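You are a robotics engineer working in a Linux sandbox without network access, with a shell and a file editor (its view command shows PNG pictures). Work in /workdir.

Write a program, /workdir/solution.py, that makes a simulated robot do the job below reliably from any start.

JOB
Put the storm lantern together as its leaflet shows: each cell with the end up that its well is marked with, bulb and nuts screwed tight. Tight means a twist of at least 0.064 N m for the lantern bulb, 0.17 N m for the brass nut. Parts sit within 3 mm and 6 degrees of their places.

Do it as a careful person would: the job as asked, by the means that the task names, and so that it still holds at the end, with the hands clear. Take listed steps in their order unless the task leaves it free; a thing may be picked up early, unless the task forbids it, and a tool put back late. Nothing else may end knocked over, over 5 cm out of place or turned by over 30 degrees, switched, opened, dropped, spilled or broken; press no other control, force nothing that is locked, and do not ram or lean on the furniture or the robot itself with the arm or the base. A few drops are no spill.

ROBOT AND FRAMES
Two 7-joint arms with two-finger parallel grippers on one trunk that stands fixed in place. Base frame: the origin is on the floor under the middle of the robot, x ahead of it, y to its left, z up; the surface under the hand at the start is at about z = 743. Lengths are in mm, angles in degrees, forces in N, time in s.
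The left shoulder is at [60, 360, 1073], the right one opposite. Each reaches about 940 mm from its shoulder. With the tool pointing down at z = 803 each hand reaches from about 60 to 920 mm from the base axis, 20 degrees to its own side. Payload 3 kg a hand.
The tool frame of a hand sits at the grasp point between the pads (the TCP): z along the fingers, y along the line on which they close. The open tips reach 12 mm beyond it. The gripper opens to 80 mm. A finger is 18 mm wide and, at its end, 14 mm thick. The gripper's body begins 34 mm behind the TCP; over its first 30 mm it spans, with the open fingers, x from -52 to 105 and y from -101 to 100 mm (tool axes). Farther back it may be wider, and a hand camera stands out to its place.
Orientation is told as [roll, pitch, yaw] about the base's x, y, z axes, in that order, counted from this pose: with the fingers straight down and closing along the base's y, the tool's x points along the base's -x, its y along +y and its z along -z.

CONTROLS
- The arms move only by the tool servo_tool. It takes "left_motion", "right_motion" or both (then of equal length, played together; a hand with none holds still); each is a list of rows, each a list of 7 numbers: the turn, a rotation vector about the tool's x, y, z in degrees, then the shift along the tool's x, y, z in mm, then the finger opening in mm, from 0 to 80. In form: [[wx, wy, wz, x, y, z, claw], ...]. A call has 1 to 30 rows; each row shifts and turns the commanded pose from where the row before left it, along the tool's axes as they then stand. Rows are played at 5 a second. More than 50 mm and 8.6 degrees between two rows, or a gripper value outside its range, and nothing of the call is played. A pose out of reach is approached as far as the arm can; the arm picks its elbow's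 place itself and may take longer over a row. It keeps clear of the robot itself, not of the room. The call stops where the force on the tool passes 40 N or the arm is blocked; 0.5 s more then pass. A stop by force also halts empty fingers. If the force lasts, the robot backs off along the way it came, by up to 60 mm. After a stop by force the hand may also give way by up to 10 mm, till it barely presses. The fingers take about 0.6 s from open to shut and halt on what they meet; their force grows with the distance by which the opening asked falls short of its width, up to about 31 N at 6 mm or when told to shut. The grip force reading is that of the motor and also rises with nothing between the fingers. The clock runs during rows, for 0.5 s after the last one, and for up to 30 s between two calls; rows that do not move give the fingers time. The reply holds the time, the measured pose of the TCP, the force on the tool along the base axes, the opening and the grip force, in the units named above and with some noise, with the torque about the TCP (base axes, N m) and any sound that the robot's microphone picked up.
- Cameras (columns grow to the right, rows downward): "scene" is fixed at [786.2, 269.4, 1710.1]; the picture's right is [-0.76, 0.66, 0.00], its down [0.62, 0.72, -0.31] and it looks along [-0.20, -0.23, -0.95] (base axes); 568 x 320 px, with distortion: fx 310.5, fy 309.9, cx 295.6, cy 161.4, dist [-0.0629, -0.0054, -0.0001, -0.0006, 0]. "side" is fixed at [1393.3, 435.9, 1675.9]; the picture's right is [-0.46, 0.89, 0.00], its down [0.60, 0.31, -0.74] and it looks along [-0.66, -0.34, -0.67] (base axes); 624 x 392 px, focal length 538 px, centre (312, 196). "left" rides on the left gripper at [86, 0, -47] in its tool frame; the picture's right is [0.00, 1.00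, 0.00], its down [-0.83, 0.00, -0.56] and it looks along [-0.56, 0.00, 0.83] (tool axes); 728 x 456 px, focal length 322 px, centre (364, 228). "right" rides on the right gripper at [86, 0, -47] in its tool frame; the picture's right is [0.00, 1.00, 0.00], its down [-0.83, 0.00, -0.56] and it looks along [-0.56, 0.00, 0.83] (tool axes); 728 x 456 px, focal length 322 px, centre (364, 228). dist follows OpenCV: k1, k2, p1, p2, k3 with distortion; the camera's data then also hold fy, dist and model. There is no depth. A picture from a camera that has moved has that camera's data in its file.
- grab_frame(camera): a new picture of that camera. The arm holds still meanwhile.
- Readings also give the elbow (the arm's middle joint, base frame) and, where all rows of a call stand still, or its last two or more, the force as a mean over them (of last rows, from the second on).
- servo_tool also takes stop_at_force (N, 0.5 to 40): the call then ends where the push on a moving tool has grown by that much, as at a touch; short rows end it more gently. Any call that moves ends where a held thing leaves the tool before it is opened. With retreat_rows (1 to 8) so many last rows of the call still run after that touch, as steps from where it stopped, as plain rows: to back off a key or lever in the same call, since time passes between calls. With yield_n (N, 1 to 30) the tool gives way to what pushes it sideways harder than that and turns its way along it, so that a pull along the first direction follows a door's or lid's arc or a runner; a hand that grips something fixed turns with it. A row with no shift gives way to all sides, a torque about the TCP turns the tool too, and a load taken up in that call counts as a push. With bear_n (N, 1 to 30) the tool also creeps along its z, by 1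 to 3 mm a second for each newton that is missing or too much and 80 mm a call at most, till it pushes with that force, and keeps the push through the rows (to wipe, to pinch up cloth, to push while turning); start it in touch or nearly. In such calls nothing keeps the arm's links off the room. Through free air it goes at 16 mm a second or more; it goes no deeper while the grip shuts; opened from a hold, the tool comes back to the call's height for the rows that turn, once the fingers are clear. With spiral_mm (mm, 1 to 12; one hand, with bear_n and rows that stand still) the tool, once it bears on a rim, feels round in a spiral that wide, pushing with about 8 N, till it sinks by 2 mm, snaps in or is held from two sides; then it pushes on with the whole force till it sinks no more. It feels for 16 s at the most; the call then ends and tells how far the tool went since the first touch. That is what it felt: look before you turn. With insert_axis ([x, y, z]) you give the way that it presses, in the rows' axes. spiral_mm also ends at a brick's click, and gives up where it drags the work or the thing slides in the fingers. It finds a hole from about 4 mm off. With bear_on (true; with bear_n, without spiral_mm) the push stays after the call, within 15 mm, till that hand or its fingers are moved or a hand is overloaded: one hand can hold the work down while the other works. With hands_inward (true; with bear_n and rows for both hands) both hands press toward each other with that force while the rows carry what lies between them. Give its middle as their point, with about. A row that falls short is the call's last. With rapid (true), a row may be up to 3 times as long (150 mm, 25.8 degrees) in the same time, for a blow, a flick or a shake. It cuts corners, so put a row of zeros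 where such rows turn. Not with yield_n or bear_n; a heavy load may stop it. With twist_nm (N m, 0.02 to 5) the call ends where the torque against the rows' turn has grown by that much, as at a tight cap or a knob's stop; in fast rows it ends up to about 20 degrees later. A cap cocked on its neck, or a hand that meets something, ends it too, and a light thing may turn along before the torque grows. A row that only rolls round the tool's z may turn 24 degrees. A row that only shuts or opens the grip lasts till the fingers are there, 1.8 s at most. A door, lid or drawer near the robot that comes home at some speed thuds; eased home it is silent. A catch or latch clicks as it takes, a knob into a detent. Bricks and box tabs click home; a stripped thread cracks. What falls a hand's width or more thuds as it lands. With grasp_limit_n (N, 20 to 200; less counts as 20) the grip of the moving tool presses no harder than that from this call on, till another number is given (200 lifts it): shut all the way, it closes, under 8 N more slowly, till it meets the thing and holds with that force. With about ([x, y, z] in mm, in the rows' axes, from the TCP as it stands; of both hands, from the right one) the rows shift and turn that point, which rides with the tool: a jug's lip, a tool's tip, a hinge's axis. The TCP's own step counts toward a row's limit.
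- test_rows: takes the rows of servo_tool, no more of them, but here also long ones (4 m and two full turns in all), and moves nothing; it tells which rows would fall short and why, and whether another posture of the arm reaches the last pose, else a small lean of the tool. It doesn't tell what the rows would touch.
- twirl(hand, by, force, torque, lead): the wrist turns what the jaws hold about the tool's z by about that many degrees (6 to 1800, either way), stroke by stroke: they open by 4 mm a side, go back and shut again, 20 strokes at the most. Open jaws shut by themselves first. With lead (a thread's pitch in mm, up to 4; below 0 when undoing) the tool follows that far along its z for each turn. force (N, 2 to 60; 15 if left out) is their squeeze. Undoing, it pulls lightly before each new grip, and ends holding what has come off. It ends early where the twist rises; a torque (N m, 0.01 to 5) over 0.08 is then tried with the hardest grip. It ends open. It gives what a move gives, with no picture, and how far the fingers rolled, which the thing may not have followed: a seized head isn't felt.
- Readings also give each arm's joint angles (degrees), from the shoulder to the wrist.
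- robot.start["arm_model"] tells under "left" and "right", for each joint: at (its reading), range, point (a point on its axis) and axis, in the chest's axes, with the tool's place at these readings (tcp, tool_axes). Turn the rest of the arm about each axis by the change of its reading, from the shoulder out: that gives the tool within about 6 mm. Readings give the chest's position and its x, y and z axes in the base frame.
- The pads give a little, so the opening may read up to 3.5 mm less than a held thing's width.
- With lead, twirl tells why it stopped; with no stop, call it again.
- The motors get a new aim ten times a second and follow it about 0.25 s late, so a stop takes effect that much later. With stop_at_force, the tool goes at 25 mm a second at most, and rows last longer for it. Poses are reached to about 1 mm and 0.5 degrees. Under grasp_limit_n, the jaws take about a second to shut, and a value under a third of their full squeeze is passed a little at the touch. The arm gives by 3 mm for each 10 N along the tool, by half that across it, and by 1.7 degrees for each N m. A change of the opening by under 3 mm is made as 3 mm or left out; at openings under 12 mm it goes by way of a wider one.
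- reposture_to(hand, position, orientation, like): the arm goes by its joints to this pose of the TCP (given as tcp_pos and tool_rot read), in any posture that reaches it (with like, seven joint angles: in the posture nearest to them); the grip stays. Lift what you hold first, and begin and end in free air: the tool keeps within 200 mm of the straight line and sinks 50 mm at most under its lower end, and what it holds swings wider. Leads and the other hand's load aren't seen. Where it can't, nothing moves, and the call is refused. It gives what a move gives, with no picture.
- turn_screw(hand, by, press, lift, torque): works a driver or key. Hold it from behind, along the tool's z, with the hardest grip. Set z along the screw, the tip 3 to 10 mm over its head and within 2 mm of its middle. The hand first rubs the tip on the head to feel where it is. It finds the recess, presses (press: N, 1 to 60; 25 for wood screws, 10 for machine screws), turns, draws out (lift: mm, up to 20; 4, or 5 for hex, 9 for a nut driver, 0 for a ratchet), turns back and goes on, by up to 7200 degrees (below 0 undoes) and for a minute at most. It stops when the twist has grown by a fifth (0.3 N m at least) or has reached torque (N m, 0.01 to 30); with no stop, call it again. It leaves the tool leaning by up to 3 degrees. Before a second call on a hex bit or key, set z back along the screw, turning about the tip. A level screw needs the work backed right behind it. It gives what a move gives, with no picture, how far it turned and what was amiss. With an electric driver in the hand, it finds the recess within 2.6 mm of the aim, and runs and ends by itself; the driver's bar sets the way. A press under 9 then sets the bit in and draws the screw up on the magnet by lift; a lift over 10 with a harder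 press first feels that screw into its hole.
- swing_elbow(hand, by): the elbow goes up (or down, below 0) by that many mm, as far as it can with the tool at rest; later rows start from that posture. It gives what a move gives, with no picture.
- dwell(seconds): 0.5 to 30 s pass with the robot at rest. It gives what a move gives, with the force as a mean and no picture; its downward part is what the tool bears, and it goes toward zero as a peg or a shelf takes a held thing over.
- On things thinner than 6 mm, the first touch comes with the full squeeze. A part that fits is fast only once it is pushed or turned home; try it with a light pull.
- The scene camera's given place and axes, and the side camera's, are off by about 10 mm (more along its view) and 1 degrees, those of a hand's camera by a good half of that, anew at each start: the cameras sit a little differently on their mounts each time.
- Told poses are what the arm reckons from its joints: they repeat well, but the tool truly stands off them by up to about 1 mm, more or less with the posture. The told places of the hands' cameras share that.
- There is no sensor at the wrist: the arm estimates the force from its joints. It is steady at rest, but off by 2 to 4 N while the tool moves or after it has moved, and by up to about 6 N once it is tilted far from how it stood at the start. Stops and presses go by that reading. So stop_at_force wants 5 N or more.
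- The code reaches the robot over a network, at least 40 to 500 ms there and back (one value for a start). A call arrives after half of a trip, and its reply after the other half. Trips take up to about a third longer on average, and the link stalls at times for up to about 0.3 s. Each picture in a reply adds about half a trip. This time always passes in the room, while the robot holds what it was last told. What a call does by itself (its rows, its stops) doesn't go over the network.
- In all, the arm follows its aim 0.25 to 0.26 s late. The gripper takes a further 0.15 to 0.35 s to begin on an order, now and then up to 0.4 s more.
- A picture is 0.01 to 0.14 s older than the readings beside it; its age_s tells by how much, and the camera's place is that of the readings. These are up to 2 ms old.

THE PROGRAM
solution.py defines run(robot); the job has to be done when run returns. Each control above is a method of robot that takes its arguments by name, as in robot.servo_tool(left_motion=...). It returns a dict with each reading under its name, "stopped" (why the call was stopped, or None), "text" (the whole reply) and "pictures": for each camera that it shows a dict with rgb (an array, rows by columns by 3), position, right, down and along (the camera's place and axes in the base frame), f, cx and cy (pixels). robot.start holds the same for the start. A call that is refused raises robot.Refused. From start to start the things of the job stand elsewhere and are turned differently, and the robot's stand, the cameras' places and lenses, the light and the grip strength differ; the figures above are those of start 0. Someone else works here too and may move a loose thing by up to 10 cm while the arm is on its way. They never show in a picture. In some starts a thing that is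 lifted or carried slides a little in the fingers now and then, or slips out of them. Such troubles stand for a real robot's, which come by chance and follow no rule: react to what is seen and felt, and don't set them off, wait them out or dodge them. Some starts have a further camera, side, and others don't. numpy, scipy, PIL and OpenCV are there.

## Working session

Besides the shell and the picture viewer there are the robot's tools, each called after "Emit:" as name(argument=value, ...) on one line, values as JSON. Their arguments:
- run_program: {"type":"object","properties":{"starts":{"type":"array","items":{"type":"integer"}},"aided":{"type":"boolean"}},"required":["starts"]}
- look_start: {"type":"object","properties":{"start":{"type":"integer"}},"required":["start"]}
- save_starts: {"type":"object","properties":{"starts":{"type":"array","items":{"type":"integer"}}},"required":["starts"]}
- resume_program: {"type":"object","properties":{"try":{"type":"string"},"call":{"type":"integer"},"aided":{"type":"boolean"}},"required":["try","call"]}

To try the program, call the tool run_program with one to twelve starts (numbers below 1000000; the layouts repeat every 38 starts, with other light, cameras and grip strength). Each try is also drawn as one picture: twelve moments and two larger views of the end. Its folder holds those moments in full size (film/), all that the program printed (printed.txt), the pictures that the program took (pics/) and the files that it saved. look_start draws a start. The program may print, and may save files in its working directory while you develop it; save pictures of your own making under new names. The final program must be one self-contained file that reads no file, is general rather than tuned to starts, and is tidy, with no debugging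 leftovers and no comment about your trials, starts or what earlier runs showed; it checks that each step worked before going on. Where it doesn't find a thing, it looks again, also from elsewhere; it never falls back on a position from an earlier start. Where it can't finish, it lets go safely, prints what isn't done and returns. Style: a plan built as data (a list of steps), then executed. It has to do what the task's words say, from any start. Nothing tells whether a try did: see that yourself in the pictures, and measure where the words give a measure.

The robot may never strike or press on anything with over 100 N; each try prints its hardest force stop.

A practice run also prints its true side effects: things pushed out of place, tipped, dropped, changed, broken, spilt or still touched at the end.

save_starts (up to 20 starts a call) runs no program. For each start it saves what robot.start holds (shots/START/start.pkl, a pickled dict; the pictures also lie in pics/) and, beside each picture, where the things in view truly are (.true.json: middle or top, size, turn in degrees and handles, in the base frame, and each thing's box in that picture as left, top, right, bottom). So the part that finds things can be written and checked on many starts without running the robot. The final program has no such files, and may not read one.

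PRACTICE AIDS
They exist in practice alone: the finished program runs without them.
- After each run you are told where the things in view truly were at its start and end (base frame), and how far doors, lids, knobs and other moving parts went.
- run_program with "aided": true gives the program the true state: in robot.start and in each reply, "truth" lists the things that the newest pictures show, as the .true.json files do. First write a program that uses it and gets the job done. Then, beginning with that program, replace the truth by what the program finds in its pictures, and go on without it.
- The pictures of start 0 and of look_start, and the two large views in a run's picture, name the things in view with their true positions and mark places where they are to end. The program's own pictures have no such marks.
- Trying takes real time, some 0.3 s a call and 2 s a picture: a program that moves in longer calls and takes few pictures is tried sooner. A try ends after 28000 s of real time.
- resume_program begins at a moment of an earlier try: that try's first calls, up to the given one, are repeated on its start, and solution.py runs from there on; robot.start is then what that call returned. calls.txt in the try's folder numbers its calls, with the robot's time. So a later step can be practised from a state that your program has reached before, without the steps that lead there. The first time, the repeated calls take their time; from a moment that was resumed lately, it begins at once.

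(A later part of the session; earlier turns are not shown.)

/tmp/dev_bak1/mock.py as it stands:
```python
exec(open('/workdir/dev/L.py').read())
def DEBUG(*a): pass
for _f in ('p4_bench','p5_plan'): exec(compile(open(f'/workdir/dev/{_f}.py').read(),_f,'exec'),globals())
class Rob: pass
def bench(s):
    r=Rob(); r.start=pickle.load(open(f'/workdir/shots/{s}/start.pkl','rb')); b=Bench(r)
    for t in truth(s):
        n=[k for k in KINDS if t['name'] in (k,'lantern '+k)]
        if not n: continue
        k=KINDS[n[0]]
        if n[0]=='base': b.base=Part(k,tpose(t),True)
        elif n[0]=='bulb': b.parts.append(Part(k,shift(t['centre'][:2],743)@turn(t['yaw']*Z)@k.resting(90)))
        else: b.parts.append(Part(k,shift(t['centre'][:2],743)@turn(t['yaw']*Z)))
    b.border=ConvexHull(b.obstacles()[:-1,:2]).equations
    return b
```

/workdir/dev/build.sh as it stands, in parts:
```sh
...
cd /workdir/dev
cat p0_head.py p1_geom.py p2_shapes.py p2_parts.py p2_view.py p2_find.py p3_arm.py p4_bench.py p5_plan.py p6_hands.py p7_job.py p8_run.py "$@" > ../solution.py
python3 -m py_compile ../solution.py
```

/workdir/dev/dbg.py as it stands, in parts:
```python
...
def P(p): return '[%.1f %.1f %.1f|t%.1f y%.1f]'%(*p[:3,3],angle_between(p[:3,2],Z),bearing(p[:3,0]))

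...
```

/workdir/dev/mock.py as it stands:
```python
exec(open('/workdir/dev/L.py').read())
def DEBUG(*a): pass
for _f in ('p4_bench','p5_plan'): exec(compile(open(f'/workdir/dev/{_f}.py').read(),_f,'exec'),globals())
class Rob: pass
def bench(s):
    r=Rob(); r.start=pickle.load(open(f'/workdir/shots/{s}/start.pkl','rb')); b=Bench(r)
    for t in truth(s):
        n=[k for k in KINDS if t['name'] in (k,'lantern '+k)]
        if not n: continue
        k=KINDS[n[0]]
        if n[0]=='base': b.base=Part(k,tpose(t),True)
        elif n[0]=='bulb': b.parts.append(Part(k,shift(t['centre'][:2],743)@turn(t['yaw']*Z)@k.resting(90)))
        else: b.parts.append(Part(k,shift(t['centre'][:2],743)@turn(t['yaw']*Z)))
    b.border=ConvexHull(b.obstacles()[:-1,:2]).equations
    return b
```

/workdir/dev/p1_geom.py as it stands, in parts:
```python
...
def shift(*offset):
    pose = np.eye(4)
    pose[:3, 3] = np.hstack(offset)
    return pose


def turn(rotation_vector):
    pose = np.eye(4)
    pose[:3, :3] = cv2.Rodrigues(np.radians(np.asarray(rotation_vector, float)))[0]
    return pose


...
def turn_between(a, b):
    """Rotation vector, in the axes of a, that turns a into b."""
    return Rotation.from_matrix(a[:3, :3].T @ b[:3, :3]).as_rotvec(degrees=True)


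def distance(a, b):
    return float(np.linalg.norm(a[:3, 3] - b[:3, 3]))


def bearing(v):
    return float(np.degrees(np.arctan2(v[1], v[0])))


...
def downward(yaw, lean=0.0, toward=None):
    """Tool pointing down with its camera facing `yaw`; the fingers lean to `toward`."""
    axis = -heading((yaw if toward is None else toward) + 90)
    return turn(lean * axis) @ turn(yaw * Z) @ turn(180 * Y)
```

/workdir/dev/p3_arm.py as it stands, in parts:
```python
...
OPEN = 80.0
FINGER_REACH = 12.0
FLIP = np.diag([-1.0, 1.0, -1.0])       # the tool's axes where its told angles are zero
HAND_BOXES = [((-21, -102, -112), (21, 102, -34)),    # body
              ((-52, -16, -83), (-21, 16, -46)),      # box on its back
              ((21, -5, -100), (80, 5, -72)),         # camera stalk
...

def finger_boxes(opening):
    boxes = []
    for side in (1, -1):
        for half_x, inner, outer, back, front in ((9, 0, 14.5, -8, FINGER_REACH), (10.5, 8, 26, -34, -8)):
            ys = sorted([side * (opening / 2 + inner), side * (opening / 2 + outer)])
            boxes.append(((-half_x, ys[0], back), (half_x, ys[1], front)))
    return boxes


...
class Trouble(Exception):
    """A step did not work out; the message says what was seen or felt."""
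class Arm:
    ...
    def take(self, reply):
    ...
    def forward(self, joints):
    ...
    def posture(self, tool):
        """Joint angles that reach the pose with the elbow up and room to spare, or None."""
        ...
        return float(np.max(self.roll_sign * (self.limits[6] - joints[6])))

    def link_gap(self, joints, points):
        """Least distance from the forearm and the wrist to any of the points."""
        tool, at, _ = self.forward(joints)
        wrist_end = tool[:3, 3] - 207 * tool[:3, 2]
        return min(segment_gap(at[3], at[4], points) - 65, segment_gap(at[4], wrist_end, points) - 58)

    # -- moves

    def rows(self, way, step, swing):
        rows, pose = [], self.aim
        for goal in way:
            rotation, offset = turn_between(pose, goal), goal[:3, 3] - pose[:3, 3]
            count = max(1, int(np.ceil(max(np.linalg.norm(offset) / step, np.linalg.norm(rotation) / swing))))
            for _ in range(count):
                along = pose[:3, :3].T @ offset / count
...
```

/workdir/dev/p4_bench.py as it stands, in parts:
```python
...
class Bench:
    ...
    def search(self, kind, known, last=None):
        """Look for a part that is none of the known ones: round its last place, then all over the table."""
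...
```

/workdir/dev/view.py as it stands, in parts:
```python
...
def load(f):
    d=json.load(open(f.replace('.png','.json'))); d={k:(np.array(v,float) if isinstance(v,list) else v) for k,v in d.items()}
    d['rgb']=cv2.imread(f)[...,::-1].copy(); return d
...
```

Emit:
resume_program(try="024_start3", call=334, aided=true)

```text
start 3: the program ran to its end; ended at 690 s after 84 calls; force stops 1, the hardest at 65 N; side effects: none; picture: runs/030_start3/film.png
truly, at the start (base frame, mm): lantern base middle [501.0, -126.0, 829.0], turned -180.0 degrees; lantern cell middle [784.0, 84.0, 774.0], turned 7.0 degrees; lantern cell middle [693.0, 158.0, 774.0], turned 93.0 degrees; lantern cell middle [784.0, 0.0, 774.0], turned -164.0 degrees; lantern cell middle [598.0, 105.0, 774.0], turned 138.0 degrees; battery lid middle [755.0, -151.0, 765.0], turned 102.0 degrees; reflector cone middle [662.0, 21.0, 751.0], turned -79.0 degrees; lantern globe middle [319.0, 31.0, 781.0], turned -12.0 degrees; lantern hood middle [330.0, -150.0, 770.0], turned 65.0 degrees; lantern bulb middle [408.0, 88.0, 758.0], turned -135.0 degrees; brass nut middle [414.0, -17.0, 751.0], turned 113.0 degrees; brass nut middle [295.0, 161.0, 751.0], turned 96.0 degrees; storm lantern leaflet middle [536.0, -383.0, 873.0], turned 173.0 degrees; salad oil bottle middle [880.0, -570.0, 999.0], turned 80.0 degrees
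truly, at the end (base frame, mm): lantern base middle [503.0, -123.0, 829.0], turned -163.0 degrees; lantern cell middle [473.0, -108.0, 780.0], turned -46.0 degrees; lantern cell middle [488.0, -152.0, 780.0], turned 56.0 degrees; lantern cell middle [531.0, -139.0, 780.0], turned 172.0 degrees; lantern cell middle [518.0, -94.0, 780.0], turned 41.0 degrees; battery lid middle [503.0, -123.0, 813.0], turned 18.0 degrees; reflector cone middle [503.0, -124.0, 825.0], turned 113.0 degrees; lantern globe middle [319.0, 31.0, 781.0], turned -12.0 degrees; lantern hood middle [330.0, -150.0, 770.0], turned 65.0 degrees; lantern bulb middle [503.0, -123.0, 850.0], turned -109.0 degrees; brass nut middle [414.0, -17.0, 751.0], turned 113.0 degrees; brass nut middle [295.0, 161.0, 751.0], turned 96.0 degrees; storm lantern leaflet middle [536.0, -383.0, 873.0], turned 173.0 degrees; spinner crank middle [700.0, -564.0, 1028.0], turned to 0.0 degrees (shut 0.0, open 360.0); largest tier middle [915.0, -123.0, 756.0], turned 180.0 degrees; spinner lid middle [700.0, -730.0, 1073.0], turned -90.0 degrees
truly, parts that move: spinner crank turns from 0 (shut) to 360 (open) degrees: 0 at the start, 0 to 0 on the way, 0 at the end
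573.6 tw 0.20 sp 21 [-0.7 -0.5 55.4|t179.8 y127.0] [-0.2 -1.2  1.8] [(-180, 829), (92, 858)]  
579.4 tw 0.20 sp 21 [0.8 0.6 55.2|t179.7 y-155.1] [-0.6  0.   1. ] [(-180, 829), (65, 857)]  row 4 (
588.9 tw 0.20 sp 21 [0.3 1.6 54.5|t179.7 y126.9] [-1.9  3.6  1.7] [(-161, 829), (-22, 857)]  
596.1 tw 0.20 sp 21 [0.6 1.6 54.5|t179.8 y126.7] [-1.3  0.3  0.8] [(-162, 829), (-127, 856)]  row 6 (
602.9 tw 0.20 sp 21 [1.0 1.7 53.0|t179.7 y127.2] [-2.3  3.   0.8] [(-162, 829), (129, 855)]  row 6 (
610.3 tw 0.20 sp 21 [0.2 1.9 52.7|t179.5 y126.8] [-1.1  0.5  0.3] [(-162, 829), (24, 855)]  row 6 (
617.3 tw 0.20 sp 21 [-0.1 1.5 51.3|t179.7 y126.7] [0.5 0.7 0.5] [(-162, 829), (-81, 855)]  row 6 (
624.1 tw 0.20 sp 21 [0.5 1.5 50.9|t179.8 y126.5] [-1.2  2.2  1.9] [(-163, 829), (174, 853)]  
630.2 tw 0.20 sp 21 [0.4 1.8 49.9|t179.9 y126.6] [-0.7  2.7  0.7] [(-163, 829), (69, 852)]  
639.0 tw 0.15 sp 4 [-1.0 0.3 47.7|t179.9 y-166.2] [-0.7  2.3  0.4] [(-163, 829), (30, 851)]  row 12 
644.2 tw 0.15 sp 4 [0.1 -0.1 48.6|t179.9 y-137.3] [-0.9  0.5  2.1] [(-163, 829), (21, 851)]  row 4 (
653.0 tw 0.15 sp 4 [-0.2 1.4 47.5|t179.8 y158.0] [-1.5  0.5  0.1] [(-163, 829), (-53, 851)]  row 20 
661.6 tw 0.18 sp 4 [0.6 1.0 47.6|t179.8 y171.8] [-1.7 -0.1  1.2] [(-163, 829), (-109, 851)]  row 18 
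666.9 tw 0.20 sp 4 [0.3 0.6 48.2|t179.6 y-130.8] [-0.5 -0.9  2. ] [(-163, 829), (-110, 850)]  row 4 (
671.2 tw 0.25 sp 4 [-0.4 -0.1 47.9|t179.9 y-130.7] [0.2 0.1 1.4] [(-163, 829), (-109, 850)]  row 4 (
675.9 tw 0.30 sp 4 [-0.2 0.1 47.9|t179.9 y-130.7] [-1.9 -0.3  1.3] [(-163, 829), (-109, 850)]  row 4 (
680.2 tw 0.35 sp 4 [-0.3 0.2 47.9|t179.9 y-132.0] [ 0.  -0.2  1.4] [(-163, 829), (-110, 850)]  row 4 (
684.2 tw 0.40 sp 4 [-0.4 -0.3 48.0|t179.8 y-129.6] [-0.3  0.   0. ] [(-163, 829), (-108, 850)]  row 4 (
688.4 tw 0.50 sp 4 [-0.1 -0.2 47.8|t179.7 y-132.5] [0.4 0.1 0.5] [(-163, 829), (-109, 850)]  row 4 (
```

View /workdir/start0/pics/000_side.png

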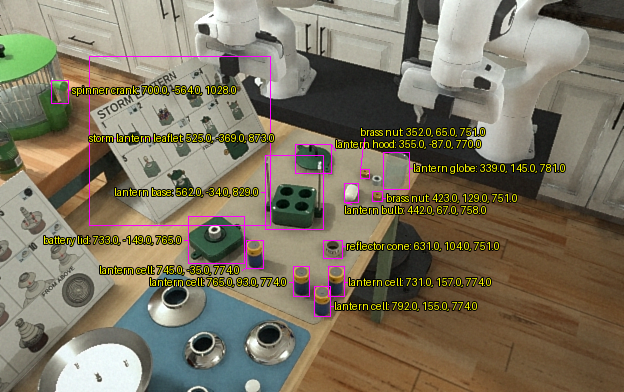

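```bash
cd /workdir; cat > /tmp/mv.py <<'E'
import pickle,sys,glob,numpy as np,re
for r in sorted(glob.glob('/workdir/runs/%s_start*'%sys.argv[1]),key=lambda s:int(s.split('start')[1])):
    V=pickle.load(open(r+'/views.pkl','rb')); print(r.split('/')[-1])
    for l in open(r+'/log.txt'):
        if re.search('left the|leaves|heard|not confirmed|search',l): print('   ',l.strip()[:210])
E
python3 /tmp/mv.py 024
```

```text
024_start0
024_start1
    997 #117 CALL 489 servo_tool stopped in row 6 (left hand): the held thing left the tool; the commanded pose is now the measured one ['heard: thud']
    998 #117 TROUBLE the left arm stopped in row 6 (left hand): the held thing left the tool; the commanded pose is now the measured one @ move:813 < travel:934 < go:958 < approach:1546 < enter:1586 < start_thread:
    1008 #120 search brass nut 170 [('[621.2 30.8 743.3|t3.2 y0.0]', 0.8712691928682559)]
024_start2
    128 #22 not confirmed cell [609.0 156.7 745.0|t0.3 y-0.0] [607.0 156.4 745.0|t2.0 y0.0] 0.04
    138 #25 search cell 170 [('[662.2 183.3 742.9|t0.2 y-0.0]', 0.8805300758786008)]
    421 #62 CALL 235 servo_tool stopped in row 10 (right hand): the held thing left the tool; the commanded pose is now the measured one ['heard: thud']
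    424 #62 TROUBLE the right arm stopped in row 10 (right hand): the held thing left the tool; the commanded pose is now the measured one @ move:813 < travel:934 < go:958 < approach:1546 < enter:1586 < put_in:1630
    436 #65 search cell 170 [('[431.0 -318.0 757.6|t90.5 y60.0]', 0.8134667560042221)]
024_start3
    141 #22 CALL 70 servo_tool stopped in row 14 (right hand): the held thing left the tool; the commanded pose is now the measured one ['heard: thud']
    144 #22 TROUBLE the right arm stopped in row 14 (right hand): the held thing left the tool; the commanded pose is now the measured one @ move:813 < travel:934 < go:958 < approach:1546 < enter:1586 < put_in:1630
    155 #25 search cell 170 [('[564.7 5.4 742.6|t0.5 y0.0]', 0.8692614103813954)]
024_start4
    127 #22 CALL 66 servo_tool stopped in row 8 (left hand): the held thing left the tool; the commanded pose is now the measured one ['heard: thud']
    130 #22 TROUBLE the left arm stopped in row 8 (left hand): the held thing left the tool; the commanded pose is now the measured one @ move:813 < travel:934 < go:958 < approach:1546 < enter:1586 < put_in:1630 < 
    145 #25 search cell 170 [('[612.1 8.3 742.8|t0.4 y0.0]', 0.8822462269966758)]
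024_start6
    318 #51 CALL 191 reposture_to stopped (right hand): the held thing left the tool; the commanded pose is now the measured one ['heard: thud']
    322 #51 TROUBLE the left arm stopped (right hand): the held thing left the tool; the commanded pose is now the measured one @ reposture:848 < park:948 < go:955 < approach:1546 < enter:1586 < put_in:1630 < attem
    322 #51 CALL 192 dwell None ['heard: thud']
    341 #52 TROUBLE no clear way for the left arm @ travel:935 < go:958 < look_down:980 < search:1085 < seek:1094 < recover:1508 < attempt:1777
    349 #53 not confirmed cell [503.3 -7.5 1142.5|t91.5 y-0.3] [505.1 -8.7 1143.0|t92.4 y2.8] 0.08
    355 #54 TROUBLE no clear way for the left arm @ travel:935 < go:958 < look_down:980 < search:1085 < seek:1094 < pick:1400 < fetch:1483 < enter:1581 < put_in:1630 < attempt:1778
    363 #55 not confirmed cell [503.3 -7.5 1142.5|t91.5 y-0.3] [505.1 -5.9 1140.9|t88.8 y1.5] 0.07
    373 #56 TROUBLE no clear way for the left arm @ travel:935 < go:958 < look_down:980 < search:1085 < seek:1094 < pick:1400 < fetch:1483 < enter:1581 < put_in:1630 < attempt:1778
024_start7
    206 #29 not confirmed cell [804.8 119.3 744.6|t0.5 y-0.0] [804.7 119.8 744.6|t1.2 y0.0] 0.02
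    215 #32 search cell 170 [('[731.2 156.3 743.5|t0.5 y0.0]', 0.8691673630916413)]
024_start8
024_start10
    624 #78 CALL 334 servo_tool stopped in row 7 (left hand): the held thing left the tool; the commanded pose is now the measured one ['heard: thud']
    626 #78 TROUBLE the left arm stopped in row 7 (left hand): the held thing left the tool; the commanded pose is now the measured one @ withdraw:1381 < back_off:1503 < recover:1507 < attempt:1777
024_start11
024_start12
024_start13
```

```bash
cd /workdir/dev; mkdir -p old1; cp p*.py old1/; python3 - <<'E'
s=open('p3_arm.py').read()
a=s.index('    # -- moves')
s=s[:a]+'''    def drawn_in(self, joints, share):
        """The posture with the hand drawn in and up by that share, facing the same way."""
        return joints + share * (np.r_[joints[0], DRAWN_IN, joints[6]] - joints)

    # -- moves

    def rows(self, way, step, swing):
        rows, pose = [], self.aim
        for goal in way:
            rotation, offset = turn_between(pose, goal).round(4), (goal[:3, 3] - pose[:3, 3]).round(4)
            pace = swing if rotation[:2].any() or offset.any() else 2.6 * swing
            count = max(1, int(np.ceil(max(np.linalg.norm(offset) / step, np.linalg.norm(rotation) / pace))))
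            for _ in range(count):
                along = pose[:3, :3].T @ offset / count
                rows.append([float(v) for v in (*rotation / count, *along, self.opening)])
                pose = pose @ shift(along) @ turn(rotation / count)
        return rows

    def play(self, rows, **options):
        """Send rows; returns why they were stopped, or None."""
        for first in range(0, len(rows), 30):
            self.take(self.robot.servo_tool(**{self.side + '_motion': rows[first:first + 30]}, **options))
            if self.reply['stopped']:
                break
        return self.reply['stopped']

    def at(self, pose):
        return distance(self.tool, pose) < 0.9 and np.linalg.norm(turn_between(self.tool, pose)) < 0.7

    def follow(self, way, step=30.0, swing=8.0, **options):
        """Go through the poses in straight lines; returns why it was stopped, or None."""
        stopped = self.play(self.rows(way, step, swing) + [[0.0] * 6 + [self.opening]], **options)
        self.aim = way[-1] if self.at(way[-1]) and not stopped else self.tool
        return stopped

    def move(self, *way, step=30.0, **options):
        """A move that has to arrive."""
        for _ in range(3):
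            stopped = self.follow(way, step, **options)
            if stopped:
                raise Trouble(f'the {self.side} arm {stopped}')
            if self.at(way[-1]):
                return
            way = way[-1:]
        DEBUG('short', self.side, (way[-1] - self.tool)[:3, 3], turn_between(self.tool, way[-1]), self.joints, self.posture(way[-1]), self.reply['text'].split('chest axes')[1][50:])
        if distance(self.tool, way[-1]) > 3:
            raise Trouble(f'the {self.side} arm falls short of its goal')

    def creep(self, *way):
        """A slow move among things, which ends at a touch."""
        self.move(*way, step=5.0, stop_at_force=9)

    def swing(self, postures, goal):
        """Go through the postures by the joints, in hops short enough to stay near straight, and end at the pose."""
        hops = []
        for a, b in zip(postures, postures[1:]):
            if np.abs(b - a).max() > 0.5:
                trace = [self.forward(joints)[0] for joints in np.linspace(a, b, 7)]
                count = int(sum(map(distance, trace, trace[1:])) / 450) + 1
                hops += [(self.forward(joints)[0], joints) for joints in np.linspace(a, b, count + 1)[1:]]
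        for tool, joints in hops[:-1] + [(goal, postures[-1])]:
            self.take(self.robot.reposture_to(hand=self.side, position=tool[:3, 3].tolist(),
                                              orientation=told_angles(tool), like=joints.tolist()))
            self.aim = self.tool
            if self.reply['stopped']:
                raise Trouble(f"the {self.side} arm {self.reply['stopped']}")

    def grip(self, opening):
        self.opening = float(np.clip(opening, 0, OPEN))
        self.play([[0.0] * 6 + [self.opening]])
'''
s=s.replace('''FLIP = np.diag([-1.0, 1.0, -1.0])       # the tool's axes where its told angles are zero
''','''FLIP = np.diag([-1.0, 1.0, -1.0])       # the tool's axes where its told angles are zero
DRAWN_IN = (-25, 0, 105, 0, 100)        # second to sixth joint, with the hand high and near the shoulder
''')
s=s.replace('''def finger_boxes(opening):''','''def told_angles(tool):
    """Roll, pitch and yaw of a tool pose."""
    axes = tool[:3, :3] @ FLIP
    yaw = bearing(axes[:, 0])
    rest = turn(-yaw * Z)[:3, :3] @ axes
    return [bearing((rest[1, 1], -rest[1, 2])), bearing((rest[0, 0], -rest[2, 0])), yaw]


def finger_boxes(opening):''')
open('p3_arm.py','w').write(s)
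E
cat > /tmp/r1.py <<'E'
exec(open('/workdir/dev/mock.py').read())
b=bench(0); a=b.arms[0]
print(a.limits.T)
for p in ((360,490,1190),(330,400,1250),(400,380,1230),(380,400,1200),(420,380,1180)):
    t=shift(p)@downward(0); q=a.posture(t); print(p,q,None if q is None else a.forward(q)[1][3])
for d in ((-25,0,105,0,100),(-25,0,105,0,80),(-30,0,120,0,70),(-40,0,120,0,80),(-35,0,110,0,95)):
    t,at,_=a.forward(np.r_[0,d,0.]); print(d,P(t),t[:3,2],at[3])
t=shift(1,2,3)@downward(40,70,10); print(np.allclose(Rotation.from_euler('xyz',told_angles(t),degrees=True).as_matrix()@FLIP,t[:3,:3]))
t0=time.time()
for k in range(50): a.posture(shift(600,0,900)@downward(k*7,30))
print((time.time()-t0)/50)
E
python3 /tmp/r1.py; grep -h inspect /workdir/runs/024_*/log.txt | awk '{k=$4; if(k=="battery"||k=="reflector"||k=="brass"){s=$6;r=$7}else{s=$5;r=$6}; a[k]=a[k]" "s"/"r} END{for(k in a)print k,a[k]}'
```

```text
[[-164.  -99. -164.    6. -164.  -33. -209.]
 [ 164.   99.  164.  174.  164.  179.  119.]]
(360, 490, 1190) [-23.42 -42.44   0.   139.46  -0.    82.98 -23.41] [ -79.76  299.57 1361.94]
(330, 400, 1250) [ -8.41 -50.14   0.   134.85  -0.    95.28  -8.39] [-127.55  332.41 1338.95]
(400, 380, 1230) [ -3.35 -38.97   0.   131.38  -0.    87.59  -3.34] [ -74.3   352.26 1370.63]
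(380, 400, 1200) [ -7.11 -43.08   0.   138.38  -0.    84.7   -7.1 ] [ -94.3   340.88 1360.23]
(420, 380, 1180) [ -3.17 -36.26   0.   136.96  -0.    79.29  -3.15] [ -60.12  353.48 1376.67]
(-25, 0, 105, 0, 100) [453.1 360.1 1335.3|t180.0 y180.0] [-0. -0. -1.] [   1.31  360.12 1394.33]
(-25, 0, 105, 0, 80) [518.6 360.1 1377.9|t160.0 y180.0] [ 0.34 -0.   -0.94] [   1.31  360.12 1394.33]
(-30, 0, 120, 0, 70) [511.0 360.1 1306.1|t160.0 y180.0] [ 0.34 -0.   -0.94] [ -26.47  360.12 1387.99]
(-40, 0, 120, 0, 80) [437.5 360.1 1351.7|t160.0 y180.0] [ 0.34 -0.   -0.94] [ -79.83  360.14 1368.18]
(-35, 0, 110, 0, 95) [418.5 360.1 1369.8|t170.0 y180.0] [ 0.17 -0.   -0.98] [ -53.58  360.13 1379.25]
True
0.0010205745697021485
battery  0.71/0.18 0.76/0.04 0.82/0.27 0.72/0.32 0.75/0.53 0.77/0.39 0.79/-0.13 0.75/0.7
reflector  0.69/1.42 0.82/0.62 0.77/1.01 0.76/1.57 0.75/0.95 0.84/1.52 0.81/1.67
cell  0.93/0.86 0.84/0.95 0.67/1.83 0.7/1.72 0.92/0.29 0.9/-0.29 0.6/1.03 0.69/0.61 0.88/0.51 0.9/-0.36 0.61/-0.84 0.64/0.56 0.88/0.81 0.88/0.15 0.67/1.42 0.72/1.21 0.92/0.91 0.88/0.04 0.67/-0.4 0.7/1.27 0.86/0.67 0.9/0.54 0.71/1.07 0.7/1.36 0.45/-1.13 0.82/-1.05 0.68/0.96 0.91/0.32 0.94/1.18 0.6/-0.04 0.74/0.48 0.91/-0.18 0.88/0.52 0.59/0.39 0.67/-0.89 0.89/-0.4 0.93/-0.39 0.67/0.61 0.93/0.13 0.91/0.25 0.66/0.22 0.72/-0.97 0.91/1.23 0.91/0.41 0.68/0.41 0.66/0.74
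the  lantern/does
bulb  0.89/2.39 0.89/0.48 0.93/2.54 0.91/0.86 0.97/0.69
globe  0.55/-1.18 0.72/0.74 0.69/1.23 0.85/0.79 0.77/0.86
hood  0.83/-0.01 0.85/0.03 0.83/-0.03 0.87/-0.14
brass  0.67/0.71 0.7/-0.3 0.66/-0.65 0.7/0.51
```

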